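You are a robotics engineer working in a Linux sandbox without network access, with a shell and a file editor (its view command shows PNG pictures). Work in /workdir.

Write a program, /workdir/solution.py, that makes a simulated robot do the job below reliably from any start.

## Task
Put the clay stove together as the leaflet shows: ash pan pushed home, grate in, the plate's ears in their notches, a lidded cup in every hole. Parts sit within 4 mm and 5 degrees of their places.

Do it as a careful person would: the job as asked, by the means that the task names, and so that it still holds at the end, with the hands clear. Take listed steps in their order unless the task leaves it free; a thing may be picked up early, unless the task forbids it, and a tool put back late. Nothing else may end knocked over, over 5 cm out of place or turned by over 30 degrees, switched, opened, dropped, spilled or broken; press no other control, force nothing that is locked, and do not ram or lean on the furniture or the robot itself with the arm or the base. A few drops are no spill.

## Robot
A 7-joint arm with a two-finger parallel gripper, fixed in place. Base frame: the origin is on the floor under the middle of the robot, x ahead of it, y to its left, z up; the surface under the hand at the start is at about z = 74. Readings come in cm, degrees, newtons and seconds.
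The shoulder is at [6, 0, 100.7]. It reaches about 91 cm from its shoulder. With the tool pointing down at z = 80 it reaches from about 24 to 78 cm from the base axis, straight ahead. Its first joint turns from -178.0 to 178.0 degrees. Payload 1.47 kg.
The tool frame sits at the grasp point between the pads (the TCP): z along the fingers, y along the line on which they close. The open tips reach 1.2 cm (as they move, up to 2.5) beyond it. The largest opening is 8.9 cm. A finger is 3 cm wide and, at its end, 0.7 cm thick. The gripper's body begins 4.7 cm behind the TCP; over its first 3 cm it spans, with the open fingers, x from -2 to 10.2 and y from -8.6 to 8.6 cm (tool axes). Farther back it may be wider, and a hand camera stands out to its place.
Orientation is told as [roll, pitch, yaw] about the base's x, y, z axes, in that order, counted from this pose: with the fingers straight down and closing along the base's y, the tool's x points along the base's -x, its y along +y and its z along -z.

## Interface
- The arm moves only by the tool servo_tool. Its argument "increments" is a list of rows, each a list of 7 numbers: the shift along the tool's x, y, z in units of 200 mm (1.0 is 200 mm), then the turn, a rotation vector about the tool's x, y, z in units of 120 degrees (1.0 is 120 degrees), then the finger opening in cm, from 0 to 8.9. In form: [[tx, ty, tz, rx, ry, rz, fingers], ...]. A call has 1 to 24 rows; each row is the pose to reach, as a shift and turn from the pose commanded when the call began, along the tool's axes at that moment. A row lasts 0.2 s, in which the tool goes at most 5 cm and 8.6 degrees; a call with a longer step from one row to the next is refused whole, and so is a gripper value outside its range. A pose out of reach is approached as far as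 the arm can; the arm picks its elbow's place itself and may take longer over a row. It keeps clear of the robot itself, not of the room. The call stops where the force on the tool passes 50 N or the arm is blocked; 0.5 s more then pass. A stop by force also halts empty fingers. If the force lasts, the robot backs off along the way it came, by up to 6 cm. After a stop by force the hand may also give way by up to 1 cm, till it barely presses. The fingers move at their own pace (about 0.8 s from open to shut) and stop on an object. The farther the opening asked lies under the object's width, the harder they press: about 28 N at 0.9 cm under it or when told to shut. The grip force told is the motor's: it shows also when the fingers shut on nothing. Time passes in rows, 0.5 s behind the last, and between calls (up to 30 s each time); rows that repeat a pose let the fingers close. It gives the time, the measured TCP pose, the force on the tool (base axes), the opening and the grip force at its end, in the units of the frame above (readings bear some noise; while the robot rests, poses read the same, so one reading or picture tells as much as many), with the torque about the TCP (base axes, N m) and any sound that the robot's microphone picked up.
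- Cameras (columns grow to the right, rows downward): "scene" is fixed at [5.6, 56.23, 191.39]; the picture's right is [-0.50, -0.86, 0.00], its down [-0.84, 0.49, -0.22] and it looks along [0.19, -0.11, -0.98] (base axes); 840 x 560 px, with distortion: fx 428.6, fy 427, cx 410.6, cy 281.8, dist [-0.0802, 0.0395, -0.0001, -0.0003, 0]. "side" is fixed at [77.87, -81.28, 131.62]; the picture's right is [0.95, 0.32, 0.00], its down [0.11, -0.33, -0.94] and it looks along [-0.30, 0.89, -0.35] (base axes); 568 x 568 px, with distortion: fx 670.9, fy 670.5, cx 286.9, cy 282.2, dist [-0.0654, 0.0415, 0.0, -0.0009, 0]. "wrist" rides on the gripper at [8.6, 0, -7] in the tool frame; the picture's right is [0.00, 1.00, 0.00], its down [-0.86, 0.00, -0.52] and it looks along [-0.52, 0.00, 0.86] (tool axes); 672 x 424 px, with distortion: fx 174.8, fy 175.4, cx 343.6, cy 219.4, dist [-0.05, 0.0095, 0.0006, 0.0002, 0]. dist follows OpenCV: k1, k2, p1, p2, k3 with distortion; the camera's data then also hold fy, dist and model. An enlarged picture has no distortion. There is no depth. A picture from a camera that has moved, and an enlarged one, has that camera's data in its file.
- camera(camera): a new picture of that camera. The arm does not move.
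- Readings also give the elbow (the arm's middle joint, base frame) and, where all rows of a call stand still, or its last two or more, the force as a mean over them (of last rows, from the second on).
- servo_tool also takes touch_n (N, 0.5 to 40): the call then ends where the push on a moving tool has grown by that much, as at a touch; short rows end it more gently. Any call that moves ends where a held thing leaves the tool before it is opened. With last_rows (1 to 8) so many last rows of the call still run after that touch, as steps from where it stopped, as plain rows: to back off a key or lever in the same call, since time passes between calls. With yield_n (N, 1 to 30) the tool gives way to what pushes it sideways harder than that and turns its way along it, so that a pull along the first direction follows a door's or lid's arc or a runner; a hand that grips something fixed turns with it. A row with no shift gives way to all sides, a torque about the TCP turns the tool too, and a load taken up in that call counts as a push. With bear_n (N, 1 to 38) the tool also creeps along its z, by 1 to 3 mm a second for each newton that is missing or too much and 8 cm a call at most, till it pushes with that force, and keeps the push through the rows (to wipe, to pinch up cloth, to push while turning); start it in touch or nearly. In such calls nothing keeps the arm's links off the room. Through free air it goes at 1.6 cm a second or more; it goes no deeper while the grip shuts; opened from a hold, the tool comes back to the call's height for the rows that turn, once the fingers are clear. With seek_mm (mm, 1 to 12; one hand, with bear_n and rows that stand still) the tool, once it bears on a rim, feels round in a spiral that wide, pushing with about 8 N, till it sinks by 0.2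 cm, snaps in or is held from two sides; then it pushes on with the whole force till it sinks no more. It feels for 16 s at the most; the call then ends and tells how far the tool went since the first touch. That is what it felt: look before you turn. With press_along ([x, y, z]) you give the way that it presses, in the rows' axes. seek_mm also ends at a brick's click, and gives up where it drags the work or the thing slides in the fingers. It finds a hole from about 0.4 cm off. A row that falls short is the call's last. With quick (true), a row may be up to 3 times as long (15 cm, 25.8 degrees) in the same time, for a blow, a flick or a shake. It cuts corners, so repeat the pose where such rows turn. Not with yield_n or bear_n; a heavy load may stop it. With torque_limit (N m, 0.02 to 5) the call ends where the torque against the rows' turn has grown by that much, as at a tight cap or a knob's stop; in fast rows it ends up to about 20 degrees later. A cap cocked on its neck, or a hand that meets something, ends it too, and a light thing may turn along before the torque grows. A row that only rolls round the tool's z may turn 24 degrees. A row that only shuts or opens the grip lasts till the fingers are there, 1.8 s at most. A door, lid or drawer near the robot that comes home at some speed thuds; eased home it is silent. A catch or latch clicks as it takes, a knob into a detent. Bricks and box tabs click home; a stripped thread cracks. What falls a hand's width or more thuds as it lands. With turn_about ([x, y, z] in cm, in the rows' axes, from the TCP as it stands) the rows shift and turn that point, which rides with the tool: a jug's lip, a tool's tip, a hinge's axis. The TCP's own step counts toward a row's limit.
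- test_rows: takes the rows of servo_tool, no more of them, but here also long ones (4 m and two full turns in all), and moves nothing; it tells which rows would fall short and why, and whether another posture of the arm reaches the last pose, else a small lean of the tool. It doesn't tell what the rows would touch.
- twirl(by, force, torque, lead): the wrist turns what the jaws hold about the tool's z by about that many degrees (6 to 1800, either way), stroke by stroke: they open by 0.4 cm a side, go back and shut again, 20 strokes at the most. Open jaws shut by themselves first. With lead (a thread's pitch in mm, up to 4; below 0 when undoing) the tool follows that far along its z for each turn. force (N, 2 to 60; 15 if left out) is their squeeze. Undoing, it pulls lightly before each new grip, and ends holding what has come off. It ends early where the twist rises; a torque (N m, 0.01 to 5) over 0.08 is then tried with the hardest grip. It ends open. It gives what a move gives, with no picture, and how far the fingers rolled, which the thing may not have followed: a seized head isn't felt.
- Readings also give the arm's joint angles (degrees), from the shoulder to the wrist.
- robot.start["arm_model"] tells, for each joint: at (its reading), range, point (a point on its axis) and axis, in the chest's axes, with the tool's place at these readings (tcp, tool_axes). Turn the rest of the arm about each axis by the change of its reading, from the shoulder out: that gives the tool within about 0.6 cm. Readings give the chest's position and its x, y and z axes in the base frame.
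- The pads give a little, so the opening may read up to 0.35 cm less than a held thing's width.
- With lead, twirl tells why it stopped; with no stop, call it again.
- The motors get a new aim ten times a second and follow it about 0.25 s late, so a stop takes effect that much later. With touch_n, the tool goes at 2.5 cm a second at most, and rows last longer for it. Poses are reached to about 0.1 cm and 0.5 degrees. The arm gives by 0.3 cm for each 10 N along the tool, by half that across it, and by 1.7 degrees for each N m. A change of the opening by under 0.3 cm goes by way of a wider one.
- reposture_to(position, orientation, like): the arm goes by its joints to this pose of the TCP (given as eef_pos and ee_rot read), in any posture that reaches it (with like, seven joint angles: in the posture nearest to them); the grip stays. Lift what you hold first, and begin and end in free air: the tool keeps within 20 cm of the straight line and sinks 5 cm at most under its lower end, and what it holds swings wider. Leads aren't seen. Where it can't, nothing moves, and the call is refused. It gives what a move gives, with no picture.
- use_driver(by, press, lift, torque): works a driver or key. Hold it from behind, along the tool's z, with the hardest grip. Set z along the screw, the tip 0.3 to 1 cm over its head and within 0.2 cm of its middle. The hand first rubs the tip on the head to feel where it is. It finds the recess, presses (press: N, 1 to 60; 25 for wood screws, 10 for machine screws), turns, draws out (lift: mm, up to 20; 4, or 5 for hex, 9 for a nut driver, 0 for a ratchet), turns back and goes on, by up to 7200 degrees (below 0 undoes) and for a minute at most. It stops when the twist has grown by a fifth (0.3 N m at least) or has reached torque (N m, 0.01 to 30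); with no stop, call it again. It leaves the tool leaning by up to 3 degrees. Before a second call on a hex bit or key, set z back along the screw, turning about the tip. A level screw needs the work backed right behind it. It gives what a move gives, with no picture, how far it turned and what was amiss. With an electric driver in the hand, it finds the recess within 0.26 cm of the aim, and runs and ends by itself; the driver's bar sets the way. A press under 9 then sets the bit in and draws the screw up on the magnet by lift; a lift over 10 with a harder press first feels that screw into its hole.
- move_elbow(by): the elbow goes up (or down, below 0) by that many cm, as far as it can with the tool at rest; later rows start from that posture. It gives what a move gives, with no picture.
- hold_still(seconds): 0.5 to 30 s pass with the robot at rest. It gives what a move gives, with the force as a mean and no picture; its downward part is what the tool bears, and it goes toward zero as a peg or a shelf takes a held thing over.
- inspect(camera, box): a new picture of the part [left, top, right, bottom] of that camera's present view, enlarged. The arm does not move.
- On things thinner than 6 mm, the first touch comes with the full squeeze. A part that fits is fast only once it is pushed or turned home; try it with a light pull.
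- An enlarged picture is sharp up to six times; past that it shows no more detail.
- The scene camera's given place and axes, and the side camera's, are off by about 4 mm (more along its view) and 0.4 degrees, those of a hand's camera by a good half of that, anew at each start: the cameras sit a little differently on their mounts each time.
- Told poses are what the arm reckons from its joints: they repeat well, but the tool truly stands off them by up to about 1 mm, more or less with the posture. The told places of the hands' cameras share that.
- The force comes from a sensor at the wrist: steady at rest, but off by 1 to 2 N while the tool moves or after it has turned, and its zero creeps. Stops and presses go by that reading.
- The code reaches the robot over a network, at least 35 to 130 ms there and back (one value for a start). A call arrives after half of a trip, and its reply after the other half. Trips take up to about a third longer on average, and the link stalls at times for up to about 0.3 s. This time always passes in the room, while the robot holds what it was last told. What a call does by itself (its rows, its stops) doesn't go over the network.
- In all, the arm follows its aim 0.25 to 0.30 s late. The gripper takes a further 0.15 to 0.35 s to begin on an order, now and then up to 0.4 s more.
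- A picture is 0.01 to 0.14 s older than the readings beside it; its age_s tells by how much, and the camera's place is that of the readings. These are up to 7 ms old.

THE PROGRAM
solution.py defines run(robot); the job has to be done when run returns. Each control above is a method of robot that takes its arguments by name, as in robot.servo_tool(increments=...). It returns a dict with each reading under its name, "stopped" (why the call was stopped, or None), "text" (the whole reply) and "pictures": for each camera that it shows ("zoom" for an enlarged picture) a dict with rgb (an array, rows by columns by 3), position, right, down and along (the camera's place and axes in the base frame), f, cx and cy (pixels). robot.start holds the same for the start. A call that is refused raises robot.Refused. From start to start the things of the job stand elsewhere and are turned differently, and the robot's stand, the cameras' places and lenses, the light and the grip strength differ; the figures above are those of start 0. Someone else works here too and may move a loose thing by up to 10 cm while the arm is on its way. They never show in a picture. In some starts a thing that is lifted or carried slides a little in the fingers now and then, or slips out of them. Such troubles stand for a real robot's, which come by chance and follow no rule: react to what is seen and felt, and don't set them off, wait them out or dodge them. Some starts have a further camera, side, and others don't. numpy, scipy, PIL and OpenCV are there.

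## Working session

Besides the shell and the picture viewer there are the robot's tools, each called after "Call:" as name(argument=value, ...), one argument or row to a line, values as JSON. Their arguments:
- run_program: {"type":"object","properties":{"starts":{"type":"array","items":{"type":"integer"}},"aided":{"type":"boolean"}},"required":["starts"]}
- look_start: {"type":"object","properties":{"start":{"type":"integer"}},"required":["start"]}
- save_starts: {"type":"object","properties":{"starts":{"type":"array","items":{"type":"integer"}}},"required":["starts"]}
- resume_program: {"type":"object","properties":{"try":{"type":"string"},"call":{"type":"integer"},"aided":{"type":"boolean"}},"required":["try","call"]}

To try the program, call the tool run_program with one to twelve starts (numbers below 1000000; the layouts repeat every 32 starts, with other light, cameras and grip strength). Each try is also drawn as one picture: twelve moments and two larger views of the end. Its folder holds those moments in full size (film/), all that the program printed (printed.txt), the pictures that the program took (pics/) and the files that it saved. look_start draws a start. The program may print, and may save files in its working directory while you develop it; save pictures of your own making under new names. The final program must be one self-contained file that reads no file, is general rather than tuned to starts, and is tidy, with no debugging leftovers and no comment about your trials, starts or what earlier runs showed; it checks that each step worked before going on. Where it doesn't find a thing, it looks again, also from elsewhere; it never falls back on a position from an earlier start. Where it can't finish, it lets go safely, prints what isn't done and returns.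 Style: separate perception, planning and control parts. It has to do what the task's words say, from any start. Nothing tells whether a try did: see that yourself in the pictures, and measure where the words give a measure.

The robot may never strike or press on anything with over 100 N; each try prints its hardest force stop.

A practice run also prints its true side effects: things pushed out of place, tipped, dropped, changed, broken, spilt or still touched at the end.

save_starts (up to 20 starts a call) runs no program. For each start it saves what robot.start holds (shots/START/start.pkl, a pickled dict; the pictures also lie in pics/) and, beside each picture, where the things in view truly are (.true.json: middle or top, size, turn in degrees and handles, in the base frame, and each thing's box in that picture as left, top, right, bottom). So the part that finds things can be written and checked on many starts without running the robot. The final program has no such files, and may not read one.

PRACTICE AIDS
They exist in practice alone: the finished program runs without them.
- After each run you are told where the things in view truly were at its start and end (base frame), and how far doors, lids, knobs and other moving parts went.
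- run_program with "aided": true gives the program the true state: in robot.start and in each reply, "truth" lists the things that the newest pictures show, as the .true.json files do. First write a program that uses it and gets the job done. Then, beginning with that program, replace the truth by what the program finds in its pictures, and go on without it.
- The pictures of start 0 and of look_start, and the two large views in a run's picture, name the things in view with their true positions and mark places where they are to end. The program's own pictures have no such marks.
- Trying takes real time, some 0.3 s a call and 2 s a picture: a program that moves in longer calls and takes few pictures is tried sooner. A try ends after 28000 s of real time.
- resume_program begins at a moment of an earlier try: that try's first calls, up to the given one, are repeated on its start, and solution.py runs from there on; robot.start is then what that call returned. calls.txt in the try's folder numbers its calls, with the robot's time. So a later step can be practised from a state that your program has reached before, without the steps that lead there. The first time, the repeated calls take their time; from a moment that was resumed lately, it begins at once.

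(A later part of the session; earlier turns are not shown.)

```bash
cd /workdir; ls; ls dev; wc -l src/*; cat dev/build.sh; cat dev/far.py; cat dev/resume.py
```

```text
dev
pics
runs
shots
solution.py
src
start0
view
P.pkl
acc.py
base.py
build.sh
col.py
drop.py
ed.py
far.py
fix20.pkl
held.pkl
layouts.py
leaf.pkl
lg.sh
lib.py
meas.py
meas2.py
meas3.py
mkfix.py
montage.py
pc.pkl
rectall.py
resume.py
src_v1
src_v2
src_v3
sum.py
surv.pkl
t_conf.py
t_conf2.py
t_dims.py
t_drift.py
t_edges.py
t_h2.py
t_h3.py
t_h4.py
t_h5.py
t_h6.py
t_h7.py
t_held.py
t_ins.py
t_leaf.py
t_lid.py
t_mover.py
t_mv.py
t_p2.py
t_pc.py
t_pc2.py
t_plan.py
t_plate.py
t_q.py
t_reach.py
t_seated.py
t_sil.py
t_stray.py
t_survey.py
t_sv.py
t_sv2.py
t_sv3.py
t_w.py
wrap.py
  363 src/a_model.py
  520 src/b_perception.py
  346 src/c_planning.py
  359 src/d_control.py
  264 src/e_job.py
 1852 total
#!/bin/bash
cd /workdir
cat src/[a-z]_*.py > solution.py
if [ "$1" != "final" ]; then cat dev/wrap.py >> solution.py; for f in "$@"; do cat $f >> solution.py; done; fi
python3 -c "import solution" && wc -l solution.py

# ---- DEV: the robot itself first slides the plate outward, to test draw_near ----
_fit_plate=Job.fit_plate
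def _fp(s):
    if not hasattr(s,'pushed') and abs(s.world.stove[0,3]-38)+abs(s.world.stove[1,3]-48.4)>0.5:
        s.pushed=1; p=s.loose(PLATE)
        tool=s.hand._aim(p,s.planner.hook_pose); s.arm.grip(0); s.hand._reach_in(p,tool)
        out=unit((p.pose[:3,3]-SHOULDER)*[1,1,0]); goal=within_reach(frame(12*out)@tool,0.3)
        s.arm.feel(goal,15); p.pose=frame((s.arm.pose-tool)[:3,3]*[1,1,0])@p.pose; s.hand._rise(10); s.recover()
    _fit_plate(s)
Job.fit_plate=_fp
Job.fit_cups=Job.fit_lids=lambda s:None

# dev only: takes up an earlier try from the truth
_FIX={'029_start144': ([0.13, -0.08, -0.03], [-0.0, 0.05, 0.04], 49.88), '029_start141': ([-0.01, 0.05, 0.77], [-0.02, -0.02, -0.02], 45.7), '029_start139': ([0.16, -0.18, 0.08], [0.02, -0.07, -0.11], 45.36)}
def _resume(s):
    T=list(_D.truth)
    gen=s.wide_views(); o=[o for o in T if o['name']=='clay stove'][0]
    s.world.stove=upright(*o['centre'][:2],74,o['yaw'])
    f=min(_FIX.values(),key=lambda f:abs(f[2]-o['centre'][0])); s.eyes.correct(frame(f[0],f[1]),np.zeros(3))
    s.hand.free_hand()
    v=next(gen); T=_D.truth
    Z={PAN:SILL_Z,GRATE:GRATE_Z,PLATE:PLATE_Z,CUP:PLATE_Z+CUP_IN_PLATE,LID:PLATE_Z+CUP_IN_PLATE+LID_ON_CUP}
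    for q in T:
        k=_N.get(q['name'])
        if k in Z and abs(q['foot_top_z'][0]-74-Z[k])<0.25 and q['tilt']<3: s.world.parts.append(Part(k,upright(*q['centre'][:2],74+Z[k],q['yaw']),seated=True))
    s.world.survey(v); s.world.survey(next(gen))
    for n,st,k in [("cups", s.fit_cups,CUP), ("lids", s.fit_lids,LID)]:
        if len(s.world.of(k,True))<6:
            print(n,s.attempt(n,st,4)); break
Job.run=_resume
```

```bash
cd /workdir; cat src/e_job.py
```

```text
# ======================================================================================
# The job
# ======================================================================================

# Where the pan's middle lies along the stove's y axis.
PAN_CLEAR, PAN_AT_DOOR, PAN_HALF_IN = -22.8, -19.4, -14.6
PAN_HOME = CHAMBER_BACK - PAN_NOSE


def sits_at(kind, pose, goal, slack, tilt):
    """Whether a part, as measured, lies within `slack` and `tilt` of its place."""
    shift = moved(pose, kind.middle) - moved(goal, kind.middle)
    turn = turn_between(kind, goal, pose)
    return np.hypot(*shift[:2]) < slack and abs(shift[2]) < 0.5 and abs(turn) < 3.5 and tilt_of(pose) < tilt


class Job:
    """Assembles the stove step by step and checks each step."""

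    def __init__(self, robot):
        self.setbacks = (Setback, robot.Refused)
        self.arm = Arm(robot)
        self.eyes = Eyes(robot, self.arm)
        self.world = World(SHOULDER[:2])
        self.planner = Planner(self.world)
        self.hand = Handler(self.arm, self.eyes, self.world, self.planner)

    # ---- Finding things ----

    def wide_views(self):
        """Views of the whole table: with the arm drawn to either side, then from the wrist."""
        side = -np.copysign(80, self.eyes.scene_place[1, 3])
        self.arm.fingers = WIDEST
        for direction in (side, -side):
            self.hand.travel(polar_pose(direction, 32, TABLE_Z + 34))
            yield self.eyes.scene()
        if self.world.stove is not None:
            for point in moved(self.world.stove, ring(STOVE_RADIUS + 7, 0, 5)):
                self.hand.travel(self.planner.lookout(point, 20))
                yield self.eyes.wrist()
        for direction in np.linspace(-side, side, 5):
            self.hand.travel(polar_pose(direction, 48, TABLE_Z + 34, lean=25))
            yield self.eyes.wrist()

    def stove_view(self, height, twist=0.0, margin=2.5):
        top = moved(self.world.stove, (0, 0, STOVE_HEIGHT))
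        return self.hand.look_at(top, STOVE_RADIUS + margin, height, twist)

    def find_things(self):
        """Finds everything, then measures the stove and the wrist camera's mounting together."""
        for view in self.wide_views():
            self.world.survey(view)
            if self.world.is_complete():
                break
        if self.world.stove is None:
            raise Setback("the stove is not in sight")
        views = [self.stove_view(height, twist) for height, twist in ((16, 0), (11, -100), (9, 0), (11, 100))]
        fix, stove, share = calibrate(views, measure_empty_stove(views[0], self.world.stove)[0])
        if share < 0.45:
            self.world.stove = None
            raise Setback("the stove could not be measured")
        error = stove[:3, 3] - self.world.stove[:3, 3]
        self.eyes.correct(fix, error)
        self.world.shift(error)
        self.world.stove = stove

    def suspects(self, kind):
        """Points at which a missing part may lie: first on the stove, then on the table."""
        world = self.world
        if kind is not PAN:
            centre = moved(world.stove, (0, 0, 3 + (GRATE_Z if kind is GRATE else PLATE_Z)))
            points = patches(world.strays_only(self.stove_view(16), kind, True), kind, centre, 24)
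            yield from (point for point in points if world.is_on_stove(frame(point)))
        for view in self.wide_views():
            world.survey(view)
            if not world.lacks(kind):
                return
            points = patches(world.strays_only(view, kind, False), kind, moved(world.stove, (0, 0, 1.5)), 85)
            yield from [point for point in points
                        if world.inside_table(point) > 0 and np.linalg.norm(point - SHOULDER) < 88][:2]

    def search(self, kind):
        """Looks for missing parts of a kind, and stands up those that have fallen."""
        visited = []
        for point in self.suspects(kind):
            if all(np.linalg.norm(point - other) > 2.5 for other in visited):
                visited.append(point)
                self.world.parts.append(Part(kind, frame(point - kind.middle), astray=True))
                self.hand.rescue(self.world.parts[-1])
            if not self.world.lacks(kind):
                return
        self.look_over(kind)

    def loose(self, kind):
        """The part of this kind that is to be taken next."""
        for part in [part for part in self.world.parts if part.astray and (part.kind is kind or part.tries < 3)]:
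            part.tries += 1
            self.hand.rescue(part)
        if self.world.lacks(kind):
            self.search(kind)
        parts = self.world.of(kind, seated=False)
        if not parts:
            raise Setback(f"no loose {kind.name} is in sight")
        return self.planner.first_of(parts)

    # ---- The ash pan ----

    def pan_at(self, y, x=0.0, lift=0.0):
        return self.world.stove @ upright(x, y, SILL_Z + lift)

    def fit_pan(self):
        pan = self.loose(PAN)
        while self.planner.in_doorway():
            self.hand.move_aside(self.planner.in_doorway()[0])
        x, y, _ = moved(inverse(self.world.stove) @ pan.pose, (0, PAN_NOSE, 0))
        if abs(x) > 0.7 or y < PAN_AT_DOOR + PAN_NOSE + 2.5:
            self.start_pan(pan)
        self.push_pan_home(pan)

    def start_pan(self, pan):
        """Slides the pan's nose into the door and lets go."""
        hand = self.hand
        if self.planner.door_grip(pan) is None:
            before_door = self.pan_at(PAN_CLEAR, lift=-SILL_Z)
            hand.pick_for(pan, before_door)
            hand.set_down(before_door @ inverse(hand.hold))
        hand.pick(pan, self.planner.door_grip)

        def tool_at(y, x=0.0, lift=0.3):
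            return self.pan_at(y, x, lift) @ inverse(hand.hold)

        hover = tool_at(PAN_CLEAR - 1.7, lift=3.5)
        hand.travel(hover if np.isfinite(strain(hover)) else tool_at(PAN_CLEAR, lift=3.5))
        for x in (0, 0, 0.17, -0.17, 0.34, -0.34):
            hand.look_at_load()
            if self.arm.feel(tool_at(PAN_AT_DOOR, x)):
                raise Setback("something stands before the door")
            if not self.arm.feel(tool_at(PAN_HALF_IN, x), stride=0.25):
                self.arm.feel(tool_at(PAN_HALF_IN, x, -0.1), 3, stride=0.15)
                return hand.let_go()
            hand.check_load()
            self.arm.move(tool_at(PAN_AT_DOOR, x), tool_at(PAN_CLEAR, lift=1.5), stride=0.6)
        raise Setback("the ash pan caught at the door")

    def push_pan_home(self, pan):
        """Pushes the pan by its knob till it meets the back of the chamber."""
        def behind(pose, gap):
            return grip_pose(pose @ upright(0, -gap, 0), PAN_PUSH, yaw_of(self.world.stove) - 90, 0)

        def look(pose):
            self.arm.fingers = WIDEST
            self.hand.travel(raised(behind(pose, -1.0), 9))
            view = self.world.table_only(self.hand.close_up(PAN, pose))
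            pan.pose, share = measure([view], PAN.seated_edges, pose, SLIDING)
            if share < 0.4:
                raise Setback("the ash pan's handle is not in sight")

        look(pan.pose)
        self.arm.fingers = PAN_PUSH.opening
        self.arm.move(raised(behind(pan.pose, 1.0), 4.0), stride=1.5)
        if self.arm.feel(raised(behind(pan.pose, 1.0), 0.3)):
            raise Setback("the fingers met something on the way down")
        home = self.pan_at(PAN_HOME)
        stopped = self.arm.feel(behind(home, 0.8), 10) or self.arm.feel(behind(home, -0.8), 5, stride=0.1)
        short = moved(inverse(home), behind(home, 0)[:3, 3])[1] - moved(inverse(home), self.arm.pose[:3, 3])[1]
        pan.pose = self.pan_at(PAN_HOME - short)
        self.arm.move(behind(pan.pose, 1.0), raised(behind(pan.pose, 1.5), 5), stride=1.5)
        look(pan.pose)
        if not (stopped and short < 0.3 and sits_at(PAN, pan.pose, home, slack=0.5, tilt=3.0)):
            raise Setback("the ash pan is not home")
        pan.seated = True

    # ---- The parts that go in from above ----

    def seat(self, kind, goal, bearer=None, approach=3.5):
        """Brings a part to its place in the stove and sees that it sits there."""
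        part = self.loose(kind)
        self.hand.pick_for(part, goal)
        goal = self.hand.insert(goal, approach, bearer)
        views = [self.hand.close_up(kind, part.pose)]
        if not self.confirm(part, goal, views):
            views += [self.hand.look_at(moved(goal, kind.middle), kind.radius + 2, viewing_height(kind) + 5, twist)
                      for twist in (-80, 80)]
            part.pose = goal
            if not self.confirm(part, goal, views, tilt=3.0):
                raise Setback(f"the {kind.name} does not sit properly")

    @staticmethod
    def confirm(part, goal, views, slack=0.38, tilt=2.4):
        """Measures a part in the stove and notes whether it sits at its goal."""
        part.pose, share = measure(views, part.kind.seated_edges, part.pose, UNSETTLED)
        part.seated = share > 0.45 and sits_at(part.kind, part.pose, goal, slack, tilt)
        part.astray = not part.seated
        if part.seated:
            part.pose = upright(*part.pose[:2, 3], goal[2, 3], yaw_of(part.pose))
        return part.seated

    def seat_all(self, kind, places):
        """Fills these places (goal, bearer), the farthest first."""
        for goal, bearer in sorted(places, key=lambda place: -apart(place[0], frame(SHOULDER))):
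            if all(apart(goal, part.pose) > 2 for part in self.world.of(kind, seated=True)):
                self.seat(kind, goal, bearer)
        self.look_over(kind)

    def look_over(self, kind):
        """Sees from two sides whether the parts of a kind that are in the stove still sit there, uncovered."""
        views = [self.stove_view(14, twist) for twist in (-80, 80)]
        if not all([self.confirm(part, part.pose, views, slack=0.7, tilt=8.0)
                    for part in self.world.of(kind, seated=True)]):
            raise Setback(f"a {kind.name} has come out of its place")

    def fit_grate(self):
        self.seat(GRATE, raised(self.world.stove, GRATE_Z), approach=6.5)

    def fit_plate(self):
        self.seat(PLATE, raised(self.world.stove, PLATE_Z))

    def fit_cups(self):
        plate = self.world.of(PLATE, seated=True)[0]
        self.seat_all(CUP, [(plate.pose @ upright(*hole, CUP_IN_PLATE), plate) for hole in HOLES])

    def fit_lids(self):
        self.seat_all(LID, [(raised(cup.pose, LID_ON_CUP), cup) for cup in self.world.of(CUP, seated=True)])

    # ---- The whole ----

    def recover(self):
        """Frees the hand, and sees how things lie around it and whether the stove has stayed."""
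        self.hand.free_hand()
        if self.world.stove is not None:
            self.world.notice(self.eyes.wrist(), self.arm.pose[:2, 3], 25)
            self.world.follow_stove(self.stove_view(16, margin=12))

    def withdraw(self):
        self.hand.free_hand()
        self.hand.travel(polar_pose(self.arm.direction, 38, TABLE_Z + 34))

    def attempt(self, name, step, tries=10):
        """Tries a step till it works, or fails so often without a further part going in; tells which."""
        failures = Counter()
        while max(failures.values(), default=0) < tries:
            try:
                if failures:
                    self.recover()
                step()
                return True
            except self.setbacks as setback:
                print(f"{name}: {setback}")
                failures[sum(part.seated for part in self.world.parts)] += 1
        return False

    def run(self):
        steps = [("finding the parts", self.find_things), ("ash pan", self.fit_pan), ("grate", self.fit_grate),
                 ("mould plate", self.fit_plate), ("cups", self.fit_cups), ("lids", self.fit_lids)]
        while steps and self.attempt(*steps[0]):
            steps.pop(0)
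        self.attempt("withdrawing", self.withdraw, 3)
        print("Not done: " + ", ".join(name for name, _ in steps) if steps else "The stove is put together.")


def run(robot):
    Job(robot).run()
```

```bash
cd /workdir; cat src/d_control.py
```

```text
# ======================================================================================
# Control
# ======================================================================================


def rotation_vector(pose):
    return Rotation.from_matrix(pose[:3, :3]).as_rotvec(degrees=True)


def paced(path, stride):
    """Rows along a path that gather speed, go at most `stride` and 7 degrees each, and ease off."""
    path = np.array(path)
    marks = np.cumsum([0] + [max(np.linalg.norm(step[:3, 3]) / stride,
                                 np.linalg.norm(rotation_vector(step)) / 7.0, 1e-4)
                             for step in inverse(path[:-1]) @ path[1:]])
    ramp = np.arange(1, np.ceil(marks[-1]) + 3)
    progress = np.cumsum(np.minimum(3, np.minimum(ramp, ramp[::-1])))
    stops = progress / progress[-1] * marks[-1]
    rows = np.tile(np.eye(4), (len(stops), 1, 1))
    rows[:, :3, :3] = Slerp(marks, Rotation.from_matrix(path[:, :3, :3]))(stops).as_matrix()
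    rows[:, :3, 3] = np.stack([np.interp(stops, marks, axis) for axis in path[:, :3, 3].T], 1)
    return rows


def offset(pose, other):
    """The shift and the turn that lead from one pose to another, in the first one's axes."""
    step = inverse(pose) @ other
    return step[:3, 3], rotation_vector(step)


def difference(pose, other):
    """How unlike two poses are; 5 degrees count as a centimetre."""
    shift, turn = offset(pose, other)
    return np.hypot(np.linalg.norm(shift), np.linalg.norm(turn) / 5)


class Arm:
    """Moves the tool and keeps the newest readings."""

    ROWS_PER_CALL = 22

    def __init__(self, robot):
        self.robot = robot
        self._take(robot.start)
        self.fingers = min(self.opening, WIDEST)
        self.settled = True

    def _take(self, reply):
        roll, pitch, yaw = reply["ee_rot"]
        self.pose = hand_pose(reply["eef_pos"], yaw - 180, pitch, roll)
        self.direction = bearing(self.pose[:3, 3] - SHOULDER)
        self.opening = reply["grip_width"]
        self.joints = reply["joint angles"]
        self.elbow = np.array(reply["elbow"])
        return reply.get("stopped")

    def _call(self, control, **arguments):
        self.settled = False
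        return self._take(control(**arguments))

    def _send(self, poses, **options):
        """Runs rows to these poses; gives why they were stopped, or None."""
        for first in range(0, len(poses), self.ROWS_PER_CALL):
            batch = poses[first:first + self.ROWS_PER_CALL]
            rows = [np.r_[shift / 20, turn / 120, self.fingers].tolist()
                    for shift, turn in (offset(self.pose, pose) for pose in batch)]
            stopped = self._call(self.robot.servo_tool, increments=rows, **options)
            if stopped or difference(batch[-1], self.pose) > 1.0:
                return stopped or "out of reach"
        return None

    def move(self, *path, stride=3.0):
        """Goes through free air along these poses."""
        stopped = self._send(paced([self.pose, *path], stride))
        if stopped:
            raise Setback("the arm did not arrive: " + stopped.partition(";")[0])

    def feel(self, goal, force=5.0, stride=0.5):
        """Goes slowly toward a pose till it meets this force; tells whether it was stopped."""
        return self._send(paced([self.pose, goal], stride), touch_n=force) is not None

    def grip(self, opening):
        """Sets the fingers and waits for them."""
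        self.fingers = float(np.clip(opening, 0, WIDEST))
        self._send([self.pose])

    def settle(self):
        """Waits till the hand has stopped swaying."""
        if not self.settled:
            self._call(self.robot.hold_still, seconds=0.5)
            self.settled = True

    def is_wound_up(self):
        """Whether the first and third joints have drifted against each other, or the wrist has flipped over."""
        drift = max(abs(self.joints[2]), abs(self.joints[0] - self.direction))
        return drift > 55 or self.joints[5] < -40

    def unwind(self):
        """Takes the posture with the elbow straight up; this needs free air all round."""
        like = [self.direction, 0, 0, 100, 0, 85, -twist_of(self.pose)]
        heading, lean, roll = hand_angles(self.pose)
        self._call(self.robot.reposture_to, position=self.pose[:3, 3].tolist(),
                   orientation=[roll, lean, wrapped(heading + 180)], like=like)


class Handler:
    """Takes parts and puts them down, and looks and feels whether that worked."""

    def __init__(self, arm, eyes, world, planner):
        self.arm, self.eyes, self.world, self.planner = arm, eyes, world, planner
        self.load = None    # the part in the fingers
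        self.grip = None    # how it is held
        self.hold = None    # its pose in the tool's frame

    # ---- Moving and looking ----

    def _follow_route(self, goal):
        opening = self.grip.width if self.load else self.arm.fingers
        self.arm.move(*self.planner.route(self.arm.pose, goal, self.arm.joints[-1], opening, self.load, self.hold))

    def travel(self, goal):
        if self.load is None and self.arm.is_wound_up():
            eased = twist_of(self.arm.pose) + 0.7 * self.arm.joints[-1]
            self._follow_route(polar_pose(self.arm.direction, 44, TABLE_Z + 36, eased))
            self.arm.unwind()
        self._follow_route(goal)
        self.check_load()

    def look_from(self, lookout, point, radius):
        """Goes to a lookout and gives a close view of what lies within a radius of a point."""
        self.arm.fingers = WIDEST
        self.travel(lookout)
        return self.eyes.close_up(point + ring(radius, 0))

    def look_at(self, point, radius, height, twist=0.0):
        return self.look_from(self.planner.lookout(point, height, twist), point, radius)

    def close_up(self, kind, pose):
        return self.eyes.close_up(moved(pose, kind.corners * [1.15, 1.15, 1] + np.sign(kind.corners) * [1, 1, 0]))

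    def is_holding(self):
        return self.load is not None and self.arm.opening > self.arm.fingers + 0.6

    def check_load(self):
        if self.load and not self.is_holding():
            raise Setback(f"the {self.load.kind.name} slipped out")

    def look_at_load(self):
        """Sees how the load lies in the fingers."""
        self.check_load()
        kind = self.load.kind
        view = self.close_up(kind, self.arm.pose @ self.hold)
        hold, share = measure_held(view, kind, self.arm.pose, self.hold)
        if share > 0.4:
            self.hold = hold

    # ---- Taking ----

    def pick(self, part, plan):
        """Takes a standing part with the tool pose that `plan(part)` gives for its present place."""
        self._grasp(part, part.kind.grip, self._aim(part, plan))

    def move_aside(self, part):
        """Brings a standing part to a place where it is out of the way and easy to reach."""
        self.pick(part, self.planner.grip_for)
        self.set_down()

    def pick_for(self, part, goal):
        """Takes a standing part so that it can be brought to a goal; if need be, it is first moved nearer."""
        if self.planner.grip_for(part, goal) is None:
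            if self.planner.hook_pose(part) is None:
                self.move_aside(part)
            else:
                self.draw_near(part)
        self.pick(part, partial(self.planner.grip_for, goal=goal))

    def draw_near(self, part):
        """Hooks a far part with the shut fingers and slides it toward the robot."""
        tool = self._aim(part, self.planner.hook_pose)
        self.arm.grip(0)
        self._reach_in(part, tool)
        self.arm.feel(frame(self.planner.tow(part)) @ tool, 15)
        part.pose = frame((self.arm.pose - tool)[:3, 3] * [1, 1, 0]) @ part.pose
        self._rise(viewing_height(part.kind))

    def _aim(self, part, plan):
        """Brings the hand close over a standing part and measures it; gives the tool pose to go to."""
        kind, tool = part.kind, self._hover(part, plan)
        for height in (3.6, 3.3):
            view = self.world.table_only(self.close_up(kind, part.pose))
            pose, share = measure([view], kind.edges, part.pose, STANDING, 0.7)
            if share < (0.6 if kind in SMALL_KINDS else 0.45):
                self._doubt(part)
            part.pose, tool = pose, following(tool, kind, part.pose, pose)
            self.arm.move(raised(tool, height), stride=2.0)
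        return tool

    def _doubt(self, part):
        """A part does not look as it should: it has been moved just now, or it does not stand upright."""
        expected = part.pose
        self.world.notice(self.eyes.wrist(), expected[:2, 3], 20)
        part.astray = apart(part.pose, expected) < 1.5
        raise Setback(f"the {part.kind.name} does not stand as expected")

    def _hover(self, part, plan):
        """Brings the hand over a part, following it if it has been moved; gives the pose to grip it."""
        self.arm.fingers = part.kind.grip.opening
        for _ in range(4):
            tool, expected = plan(part), part.pose
            if tool is None:
                part.astray = not self.planner.can_fetch(part)
                raise Setback(f"the {part.kind.name} is hard to reach")
            self.travel(raised(tool, viewing_height(part.kind)))
            self.world.notice(self.eyes.wrist(), expected[:2, 3], 20)
            if part not in self.world.parts:
                break
            if apart(part.pose, expected) < 2.0 and abs(turn_between(part.kind, expected, part.pose)) < 10:
                return following(tool, part.kind, expected, part.pose)
        raise Setback(f"the {part.kind.name} is no longer where it was")

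    def _reach_in(self, part, tool):
        if self.arm.feel(tool, 6) and difference(self.arm.pose, tool) > 0.45:
            raise Setback(f"the fingers met something on the way to the {part.kind.name}")

    def _grasp(self, part, grip, tool, slack=0.5):
        """Brings the fingers round a part and closes them; its width may be off by `slack`."""
        self._reach_in(part, tool)
        self.arm.grip(grip.width - slack - 0.8)
        if abs(self.arm.opening - grip.width) > slack:
            raise Setback(f"the fingers did not close on the {part.kind.name}")
        self.load, self.grip = part, replace(grip, width=round(self.arm.opening, 1))
        self.hold = squared(inverse(self.arm.pose) @ part.pose, grip)
        self._draw_clear()

    def _draw_clear(self):
        """Draws the load out from under the stove's rim and the plate's ears, if it lies there."""
        outward = unit((self.arm.pose[:3, 3] - self.world.stove[:3, 3]) * [1, 1, 0])
        way = self.planner.way_out(self.arm.pose, moved(self.hold, self.load.kind.corners), outward, self.load)
        if way.any() and self.arm.feel(frame(way + [0, 0, 0.2]) @ self.arm.pose, 12):
            raise Setback(f"the {self.load.kind.name} is caught under the stove")

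    # ---- Putting ----

    def _drift(self, bearer, goal):
        """Looks past the load at the part that is to bear it; gives the move that this part has made."""
        if bearer is None:
            return np.eye(4)
        view = self.eyes.close_up(moved(goal, ring(self.load.kind.radius + 2.5, 0.8)))
        view.hide_part(self.load.kind, self.arm.pose @ self.hold)
        for part in self.world.of(self.load.kind, seated=True):
            view.hide_part(part.kind, part.pose)
        pose, share = measure([view], bearer.kind.seated_edges, bearer.pose, SEATED, 0.4)
        return pose @ inverse(bearer.pose) if share > 0.5 else np.eye(4)

    def insert(self, goal, approach, bearer=None):
        """Carries the load to `approach` above a goal, lowers it till it rests there, and lets go.

        A load that comes down off centre is lifted and lowered anew. Gives the goal as it was last seen.
        """
        planned = self.planner.turned_for(self.load, self.hold, goal, self.arm.pose)
        self.travel(raised(planned @ inverse(self.hold), approach))
        for attempt, nudge in enumerate([*np.zeros((3, 3)), *ring(0.25, 0, 4)]):
            self.look_at_load()
            goal = self._drift(bearer, planned) @ planned
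            release = frame(nudge) @ goal @ inverse(self.hold)
            self.arm.move(raised(release, approach))
            touched = (self.arm.feel(raised(release, 1.3), 4)
                       or self.arm.feel(raised(release, -1.0), 8, stride=0.18))
            self.check_load()
            if not touched:
                raise Setback(f"nothing bears the {self.load.kind.name}")
            is_down = self.arm.pose[2, 3] - release[2, 3] < 0.35
            if is_down and (apart(self.arm.pose, release) < 0.11 or attempt >= 2):
                self.load.astray = True
                self.let_go()
                return goal
            self.arm.move(raised(release, approach), stride=1.0)
        raise Setback(f"the {self.load.kind.name} did not go down")

    def set_down(self, release=None):
        """Puts the load on the table: with this tool pose, or else on a free place."""
        part = self.load
        part.pose = self.arm.pose @ self.hold
        if release is None:
            release = self.planner.set_down_pose(part, self.hold)
        self.travel(raised(release, CARRY_HEIGHT))
        if not self.arm.feel(raised(release, 0.8), 4):
            self.arm.feel(raised(release, -1.0), 3, stride=0.2)
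        self.check_load()
        self.let_go()
        part.pose = upright(*moved(part.pose, (0, 0, 1))[:2], TABLE_Z, yaw_of(part.pose))
        part.astray = False

    def let_go(self):
        """Opens the fingers and rises to where the part is in full view."""
        part, self.load = self.load, None
        part.pose = self.arm.pose @ self.hold
        self.arm.grip(self.grip.opening if tilt_of(part.pose) < 20 else WIDEST)
        self._rise(viewing_height(part.kind))

    def _rise(self, height):
        """Lifts the empty hand, after drawing it back if it lies under something."""
        tool = self.arm.pose
        tool = frame(self.planner.way_out(tool, hand_points(self.arm.fingers), -tool[:3, 2])) @ tool
        self.arm.move(tool, within_reach(raised(tool, height)), stride=2.0)

    def free_hand(self):
        """Sets down what the fingers still hold, or else opens them and lifts the hand."""
        if self.is_holding():
            self._draw_clear()
            self.set_down()
            return
        if self.load:
            self.world.parts.remove(self.load)
            self.load = None
        self.arm.grip(max(self.arm.fingers, self.arm.opening + 1.3))
        self._rise(np.clip(TABLE_Z + 20 - self.arm.pose[2, 3], 0, 7))

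    # ---- Parts that have fallen ----

    def examine(self, part):
        """Looks at a stray part from three sides to see how it lies; tells whether it is there."""
        kind, on_stove = part.kind, self.world.is_on_stove(part.pose)
        centre = moved(part.pose, kind.middle)
        views = [self.world.strays_only(self.look_from(lookout, centre, kind.radius + 5), kind, on_stove)
                 for lookout in self.planner.lookouts(part)]
        lowest = TABLE_Z + on_stove * (GRATE_Z if kind is GRATE else PLATE_Z)
        pose, share = fit_silhouette(views, kind, centre, (lowest, lowest + (5.5 if on_stove else 2.5)))
        part.pose = right_way_round(views, pose) if kind is CUP else pose
        if kind is not CUP and tilt_of(pose) < 35:
            pose, agreement = measure(views, kind.edges, pose, UNSETTLED, 0.8)
            if agreement > 0.45:
                part.pose, share = pose, 1.0
        return share > 0.75 and self.world.inside_table(moved(part.pose, kind.middle)) > -1

    def rescue(self, part):
        """Stands a stray part upright on the table, where it is easy to take."""
        if not self.examine(part):
            self.world.parts.remove(part)
            return
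        stands = tilt_of(part.pose) < 2 and abs(part.pose[2, 3] - TABLE_Z) < 0.2
        if stands and part.tries < 2 and self.planner.can_fetch(part):
            part.pose, part.astray = upright(*part.pose[:2, 3], TABLE_Z, yaw_of(part.pose)), False
            return
        for grip in stray_grips(part):
            tool = self.planner.righting_grip(part, grip)
            if tool is not None:
                self.arm.fingers = grip.opening
                self.travel(backed(tool, STANDOFF))
                self._grasp(part, grip, tool, slack=0.5 if grip is part.kind.grip else 4.5)
                self.set_down()
                return
        neighbour = self.planner.crowding(part)
        if neighbour is None:
            raise Setback(f"the {part.kind.name} lies where the hand cannot take it")
        self.move_aside(neighbour)
        self.rescue(part)
```

```bash
cd /workdir; cat src/c_planning.py; sed -n 40,75p runs/035_start5004/calls.txt | cut -c1-160; cat runs/035_start5004/printed.txt | head -30
```

```text
# ======================================================================================
# Planning
# ======================================================================================

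ARM_FOLDED, ARM_STRETCHED = 15.0, 64.0     # the range of the wrist's distance from the shoulder
LEANS = (0, 10, -10, 20, 30, 38)
HEADING_STEP = 15
CARRY_HEIGHT = 5.5     # clears every part that lies on the table
CLASH = 100            # the cost of a pose in which the hand may touch something
RIGHTING_LEANS = (-35, -28, -20, -10, 0, 10, 20, 30, 40, 50, 58)
STANDOFF = 9.0         # from this far the fingers go straight at a stray part
ELBOW_ROOM = 13.0      # the free space that a stray part may need round it
DOOR_LEAN = -5         # keeps the palm off the stove's rim while the pan goes in


def twist_of(tool):
    """How far the hand is turned from the middle of its last joint's range."""
    return wrapped(yaw_of(tool) - bearing(tool[:3, 3] - SHOULDER))


def wrist_centre(tool):
    """The wrist's centre lies behind the hand, and off its axis toward the shoulder."""
    return moved(tool, 7.6 * unit(moved(inverse(tool), SHOULDER) * [1, 1, 0]) - [0, 0, 24.7])


def wrist_distance(tool):
    return np.linalg.norm(wrist_centre(tool) - SHOULDER)


def arm_points(tool, opening):
    """Points of the hand, and of the underside of the wrist and the forearm."""
    forearm = np.linspace(wrist_centre(tool), SHOULDER, 10)[:4, None] + ring(5.0, -6.0, 6)
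    return np.r_[moved(tool, hand_points(opening)), forearm.reshape(-1, 3)]


def within_reach(tool, margin=0.0):
    """A tool pose, shifted toward the shoulder or away from it if the arm would not get there."""
    outward = unit((tool[:3, 3] - SHOULDER) * [1, 1, 0])
    for _ in range(4):
        distance = wrist_distance(tool)
        tool = frame(outward * (np.clip(distance, ARM_FOLDED + margin, ARM_STRETCHED - margin) - distance)) @ tool
    return tool


def strain(tool):
    """How awkward a pose is for the arm; infinite where it is out of reach."""
    distance, twist = wrist_distance(tool), abs(twist_of(tool))
    outward = tool[:2, 2] @ unit(tool[:2, 3] - SHOULDER[:2])
    if not ARM_FOLDED < distance < ARM_STRETCHED or outward > 0.7:     # the wrist would come near the table
        return np.inf
    return ((max(distance - 58, 22 - distance, 0) / 2.5) ** 2
            + (twist / 120) ** 2 + (max(twist - 130, 0) / 25) ** 2)


def grip_pose(pose, grip, heading, lean):
    """The tool pose that grips an upright part; leaning pads take it near their lowest corner."""
    sine = np.sin(np.radians(lean))
    contact = np.clip(1.7 * sine, -0.9, 0.9)
    point = moved(pose, grip.point) + [0, 0, (1.5 - abs(contact)) * abs(sine)]
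    return hand_pose(point, heading, lean) @ frame((contact, 0, -tip_depth(grip.width)))


def turn_between(kind, before, after):
    """How far a standing part has turned from one pose to another, as far as that shows."""
    return wrapped(yaw_of(after) - yaw_of(before), kind.period or 1)


def following(tool, kind, before, after):
    """The tool pose that keeps its place on a standing part which goes from one pose to another."""
    return upright(*after[:3, 3], turn_between(kind, before, after)) @ frame(-before[:3, 3]) @ tool


def squared(hold, grip):
    """A part's pose in the tool's frame once the pads have centred it and squared it to their faces."""
    axis, point = hold[:3, 2], moved(hold, grip.point)
    turn = np.degrees(np.cross(axis, unit(axis * [1, 0, 1])))
    return frame(point * [1, 0, 1], turn) @ frame(-point) @ hold


def righting_lean(kind, hold):
    """The lean that sets a held part down most nearly upright, with the hand off the table; and its tilt then."""
    leans = np.arange(-50, 76)
    up = np.array([np.sin(np.radians(leans)), 0 * leans, -np.cos(np.radians(leans))])
    hand = np.vstack([box_points(box, 20) for box in [PALM_BOX] + UPPER_HAND_BOXES])
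    gaps = (hand @ up).min(0) - (moved(hold, kind.corners) @ up).min(0)
    tilts = np.where(gaps > 0.8, np.degrees(np.arccos(np.clip(hold[:3, 2] @ up, -1, 1))), 360)
    return leans[tilts.argmin()], tilts.min()


def stray_grips(part):
    """The ways to hold a stray part: as usual unless it is tilted too far, or across its widest rim."""
    kind = part.kind
    if tilt_of(part.pose) < (35 if kind is CUP else 60):
        yield kind.grip
    if kind in SMALL_KINDS:
        point = moved(part.pose, kind.middle)
        point[2] = max(point[2] - 1.4, moved(part.pose, kind.corners)[:, 2].min() + 0.25)
        yield Grip(tuple(moved(inverse(part.pose), point)), 2 * kind.radius, CUP.grip.opening)


def viewing_height(kind):
    """How far above its grip the wrist camera sees the whole of a part."""
    return 3 + 0.7 * kind.radius


def polar_pose(direction, distance, z, twist=0.0, lean=0.0, roll=0.0):
    """A tool pose told by its direction and distance from the shoulder."""
    position = moved(upright(*SHOULDER[:2], 0, direction), (distance, 0, z))
    return hand_pose(position, direction + twist, lean, roll)


class Planner:
    """Chooses grips, routes and free places among the things of a world."""

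    def __init__(self, world):
        self.world = world

    def _columns(self, without):
        """The obstacles as upright columns: (x, y, top, bottom, radius)."""
        parts = [part for part in self.world.parts if part is not without]
        if self.world.stove is not None:
            parts.append(Part(STOVE, self.world.stove))
        columns = [(*moved(part.pose, (x, y, top)), part.pose[2, 3] + bottom, radius)
                   for part in parts for x, y, radius, bottom, top in part.kind.columns]
        columns += [(*moved(raised(part.pose, 4), part.kind.middle), TABLE_Z, part.kind.radius)
                    for part in parts if part.astray]
        return np.reshape(columns, (-1, 5))

    def _gaps(self, points, without):
        """How far each point lies beside, above and below each obstacle."""
        columns = self._columns(without)
        beside = np.linalg.norm(points[:, None, :2] - columns[:, :2], axis=2) - columns[:, 4]
        above, below = points[:, 2:] - columns[:, 2], columns[:, 3] - points[:, 2:]
        if self.world.leaflet is None:
            return beside, above, below
        x, y, z = moved(inverse(self.world.leaflet), points).T
        half_width, depth, height = LEAFLET_CORNERS.max(0)
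        return (np.c_[beside, np.max([abs(x) - half_width, -y, y - depth], axis=0) - 2.0],
                np.c_[above, z - height * np.clip((y + 2.0) / depth, 0, 1.1)], np.c_[below, -z])

    def clearance(self, points, without=None, beneath=False):
        """How far a body of these points lies from the nearest obstacle that reaches up to it.

        Unless it may lie `beneath` an obstacle, the way up from it has to be free as well.
        """
        beside, above, below = self._gaps(points, without)
        gaps = np.maximum(beside, np.maximum(above, below) if beneath else above)
        return gaps[:, above.min(0) < 0.25].min(initial=np.inf)

    def _cost(self, tool, part, opening=None, beneath=False):
        """How awkward and cramped a pose is in which the hand takes or leaves a part."""
        cost = max(strain(tool), strain(raised(tool, viewing_height(part.kind))))
        if np.isfinite(cost):
            gap = self.clearance(arm_points(tool, opening or part.kind.grip.opening), part, beneath)
            cost += 4 * max(1.8 - gap, 0) ** 2 + (CLASH if gap < 0.2 else 0)
        return cost

    def _hidden_share(self, points, tool, part):
        """The share of these points that things other than a part hide from the wrist camera."""
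        rays = np.linspace(points, moved(tool, CAMERA_PLACE), 12)
        inside = (np.max(self._gaps(rays.reshape(-1, 3), part), axis=0) < 0).any(1)
        return inside.reshape(rays.shape[:2]).any(0).mean()

    def _options(self, part, pose, lean):
        """The (cost, heading in the part's frame, tool pose) of each free way to grip a part at a pose."""
        turns = (-90, 90) if part.kind is PAN else range(0, 360, HEADING_STEP)
        tools = [grip_pose(pose, part.kind.grip, yaw_of(pose) + turn, lean) for turn in turns]
        costs = [self._cost(tool, part)
                 + 20 * self._hidden_share(moved(tool, ring(2.7, 2.5, 8)), raised(tool, 3.3), part) for tool in tools]
        return [option for option in zip(costs, turns, tools) if option[0] < CLASH]

    def grip_for(self, part, goal=None):
        """The best tool pose to take a part, and to bring it to a goal; None if one grip won't do."""
        best, least = None, np.inf
        for lean in LEANS:
            if abs(lean) / 8 < least:
                picks = self._options(part, part.pose, lean)
                pairs = zip(picks, picks) if goal is None else product(picks, self._options(part, goal, lean))
                for pick, put in pairs:
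                    cost = pick[0] + put[0] + abs(lean) / 8 + abs(twist_of(pick[2]) - twist_of(put[2])) / 360
                    if cost < least and (pick[1] - put[1]) % (part.kind.period or HEADING_STEP) == 0:
                        best, least = pick[2], cost
        return best

    def first_of(self, parts):
        """Parts at arm's length go first, as a leaning hand needs the far holes; then those near the stove."""
        return min(parts, key=lambda part: apart(part.pose, self.world.stove)
                   - 10 * max(apart(part.pose, frame(SHOULDER)) - 70, 0))

    def door_grip(self, pan):
        """The tool pose to take the pan for the door, with the camera over its handle; or None."""
        tool = grip_pose(pan.pose, PAN.grip, yaw_of(pan.pose) - 90, DOOR_LEAN)
        return tool if self._cost(tool, pan) < CLASH else None

    def tow(self, part):
        """The shift, of up to 10 cm, by which a standing part can slide freely toward the robot."""
        inward = unit((SHOULDER - part.pose[:3, 3]) * [1, 1, 0])
        for length in range(11):
            ahead = frame((length + 1) * inward) @ part.pose
            if (self.clearance(moved(ahead, part.kind.corners), part) < 0
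                    or self.world.inside_table(moved(ahead, part.kind.middle)) < 4):
                break
        return length * inward

    def hook_pose(self, part):
        """The tool pose that hooks a far part to slide it nearer; or None."""
        if apart(part.pose, frame(SHOULDER)) < ARM_STRETCHED or np.linalg.norm(self.tow(part)) < 2.5:
            return None
        heading = bearing(part.pose[:3, 3] - SHOULDER)
        tools = [grip_pose(part.pose, Grip(point, 0, 0), heading, max(LEANS)) for point in part.kind.hollows]
        return min((tool for tool in tools if self._cost(tool, part) < CLASH), key=wrist_distance, default=None)

    def can_fetch(self, part):
        return self.grip_for(part) is not None or self.hook_pose(part) is not None

    def righting_grip(self, part, grip):
        """The tool pose to take a stray part, leaning so that it can then be turned upright; or None."""
        def cost(tool):
            effort = (self._cost(tool, part, grip.opening, beneath=True)
                      + self._cost(backed(tool, STANDOFF), part, grip.opening))
            if effort >= CLASH:
                return np.inf
            hold = inverse(tool) @ part.pose
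            return (effort + 150 * hold[1, 2] ** 2 + (righting_lean(part.kind, hold)[1] / 15) ** 2
                    + abs(hand_angles(tool)[1]) / 20)

        if part.kind is PAN:
            headings = yaw_of(part.pose) + np.array([-90, 90])
        else:
            headings = bearing(part.pose[:3, 2]) + np.arange(0, 360, HEADING_STEP)
        leans = RIGHTING_LEANS if part.kind in SMALL_KINDS else LEANS
        tool = min((grip_pose(part.pose, grip, *angles) for angles in product(headings, leans)), key=cost)
        return tool if np.isfinite(cost(tool)) else None

    def crowding(self, stray):
        """The standing part that hems in a stray part most, or None."""
        def gap(part):
            return np.linalg.norm(moved(part.pose, part.kind.corners) - stray.pose[:3, 3], axis=1).min()

        return min((part for part in self.world.standing() if gap(part) < ELBOW_ROOM - 2), key=gap, default=None)

    def turned_for(self, part, hold, goal, tool):
        """Of the turns in which a held part fits its goal, the one that the hand gets to most easily."""
        def cost(pose):
            release = pose @ inverse(hold)
            return self._cost(release, part) + abs(twist_of(release) - twist_of(tool)) / 360

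        yaws = range(0, 360, part.kind.period or HEADING_STEP)
        return min((goal @ upright(0, 0, 0, yaw) for yaw in yaws), key=cost)

    def _doorway_gap(self, points):
        """How far points lie from the strip before the door that the pan and the hand need."""
        x, y, _ = moved(inverse(self.world.stove), points).T
        return np.max([abs(x) - 7, -33 - y, y + 7], axis=0)

    def in_doorway(self):
        return [part for part in self.world.standing() if part.kind is not PAN
                and self._doorway_gap(moved(part.pose, part.kind.corners)).min() < 0]

    def _free_points(self, part):
        """Points of the table, best first, at which a part is out of the way and easy to reach."""
        def distance(centre):
            return np.linalg.norm(points[:, :2] - centre[:2], axis=1)

        points = level_grid((*part.pose[:2, 3], TABLE_Z), 60, 2.0).reshape(-1, 3)
        gaps = [self._gaps(points, part)[0].min(1) - 2.8, self._doorway_gap(points) - 1,
                distance(self.world.stove[:, 3]) - STOVE_RADIUS - 7, self.world.inside_table(points) - 5]
        gaps += [distance(other.pose[:, 3]) - ELBOW_ROOM
                 for other in self.world.parts if other.astray and other is not part]
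        spare = 6 if part.astray else 0
        cost = (distance(part.pose[:, 3]) + 30 * np.maximum(part.kind.radius + spare - np.min(gaps, axis=0), 0)
                + 5 * np.maximum(abs(distance(SHOULDER) - 47) - 15 + spare, 0))
        return points[np.argsort(cost)]

    def set_down_pose(self, part, hold):
        """The tool pose that sets a held part, as upright as can be, on a free place of the table."""
        lean, tilt = righting_lean(part.kind, hold)
        sideways = np.copysign(90, twist_of(part.pose @ inverse(hold)))
        choices = []
        for point in self._free_points(part)[:200]:
            for twist in [sideways] if abs(lean) > max(LEANS) + 5 else (0, -45, 45, -90, 90):
                tool = hand_pose((0, 0, 0), bearing(point - SHOULDER) + twist, lean)
                bottom = (*moved(tool @ hold, part.kind.middle)[:2], moved(tool @ hold, part.kind.corners)[:, 2].min())
                tool = frame(point - bottom) @ tool
                is_taken = self.clearance(moved(tool @ hold, part.kind.corners), part) < 0.5
                choices.append((self._cost(tool, part, WIDEST if tilt > 20 else None) + CLASH * is_taken, tool))
            if min(cost for cost, _ in choices) < 5:
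                break
        return min(choices, key=lambda choice: choice[0])[1]

    def lookout(self, point, height, twist=0.0, lean=0):
        """A tool pose from which the wrist camera looks at a point, if it can with this lean."""
        heading = bearing(point - SHOULDER) + twist
        tools = []
        for more, shift in product((0, 10, -10, 20, 30, 45), (0, -4)):
            tool = hand_pose(point, heading, lean + more) @ frame((shift, 0, -height))
            tool = raised(tool, max(self._safe_height(arm_points(tool, WIDEST), None), 0))
            tools.append((strain(tool) + abs(more) / 12 + abs(shift) / 3, tool))
        return within_reach(min(tools, key=lambda choice: choice[0])[1], 1.0)

    def lookouts(self, part):
        """Three lookouts, as far apart as may be, from which nothing hides a stray part."""
        def cost(trio):
            return hidden[list(trio)].sum() + max(sights[one] @ sights[other] for one, other in combinations(trio, 2))

        centre = moved(part.pose, part.kind.middle)
        tools = [self.lookout(centre, 15, twist, -22) for twist in range(-150, 151, 20)]
        sights = [unit(moved(tool, CAMERA_PLACE) - centre) for tool in tools]
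        hidden = np.array([self._hidden_share(centre + ring(1.5, 0, 8), tool, part) + strain(tool) / 100
                           for tool in tools])
        return [tools[index] for index in min(combinations(range(len(tools)), 3), key=cost)]

    def route(self, start, goal, last_joint, opening, load=None, hold=None):
        """Poses from start to goal: round the shoulder, and up and down as the obstacles demand."""
        def polar(tool, near_twist):
            offset = tool[:3, 3] - SHOULDER
            twist = near_twist + wrapped(twist_of(tool) - near_twist)
            return np.array([bearing(offset), np.hypot(*offset[:2]), z, twist, *hand_angles(tool)[1:]])

        z = min(start[2, 3], goal[2, 3])
        first, last = polar(start, -last_joint / 2), polar(goal, 0.0)
        count = 2 + int(np.linalg.norm((last - first) * [0.7, 0.7, 0, 0.17, 0.3, 0.3]))
        level = [polar_pose(*values) for values in np.linspace(first, last, count)]
        level[1:-1] = [within_reach(tool, 2.0) for tool in level[1:-1]]
        corners = np.zeros((0, 3)) if load is None else moved(hold, load.kind.corners)
        heights = np.array([self._safe_height(np.r_[arm_points(tool, opening), moved(tool, corners)], load)
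                            for tool in level])
        heights[[0, -1]] = np.maximum(heights[[0, -1]], [start[2, 3] - z, goal[2, 3] - z])
        heights = np.minimum(np.maximum.accumulate(heights), np.maximum.accumulate(heights[::-1])[::-1])
        heights = (heights - 1.5 * abs(np.arange(count) - np.arange(count)[:, None])).max(1)
        return [within_reach(raised(tool, height)) for tool, height in zip(level, heights)] + [goal]

    def way_out(self, tool, body, direction, without=None):
        """The shift along a direction after which nothing overhangs a body that rides with the tool."""
        for length in np.arange(0, 15, 0.5):
            beside, _, below = self._gaps(moved(tool, body) + length * direction, without)
            if not ((beside < 0.5) & (below > 1.0)).any():
                break
        return length * direction

    def _safe_height(self, points, without):
        """How far these points have to be lifted to pass over everything near them."""
        beside, above, _ = self._gaps(points, without)
        return max(TABLE_Z + CARRY_HEIGHT - points[:, 2].min(), 2.0 - above[beside < 2.5].min(initial=np.inf))
40 73.4 s inspect
41 74.7 s servo_tool
42 77.4 s servo_tool
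43 78.6 s servo_tool
44 82.0 s servo_tool
45 85.1 s servo_tool
46 87.2 s servo_tool
47 88.5 s servo_tool
48 90.2 s servo_tool
49 95.5 s servo_tool
50 97.6 s servo_tool
51 98.7 s hold_still
52 98.8 s camera
53 99.3 s inspect
54 101.2 s servo_tool
55 102.3 s hold_still
56 102.5 s inspect
57 102.7 s camera
58 103.9 s servo_tool
59 105.8 s servo_tool
60 106.9 s hold_still
61 107.0 s camera
62 112.5 s servo_tool
63 113.6 s hold_still
64 113.7 s inspect
65 114.7 s servo_tool
66 116.0 s servo_tool
67 117.2 s hold_still
68 117.3 s camera
69 119.0 s servo_tool
70 120.2 s hold_still
71 120.3 s inspect
72 125.6 s servo_tool
73 126.8 s hold_still
74 126.9 s inspect
75 132.1 s servo_tool
ash pan: the ash pan does not stand as expected
ash pan: the ash pan is hard to reach
ash pan: the ash pan lies where the hand cannot take it
ash pan: the ash pan lies where the hand cannot take it
ash pan: the ash pan is hard to reach
ash pan: the ash pan is hard to reach
ash pan: the ash pan is hard to reach
ash pan: the ash pan is hard to reach
ash pan: the ash pan is hard to reach
ash pan: the ash pan is hard to reach
Not done: ash pan, grate, mould plate, cups, lids
```

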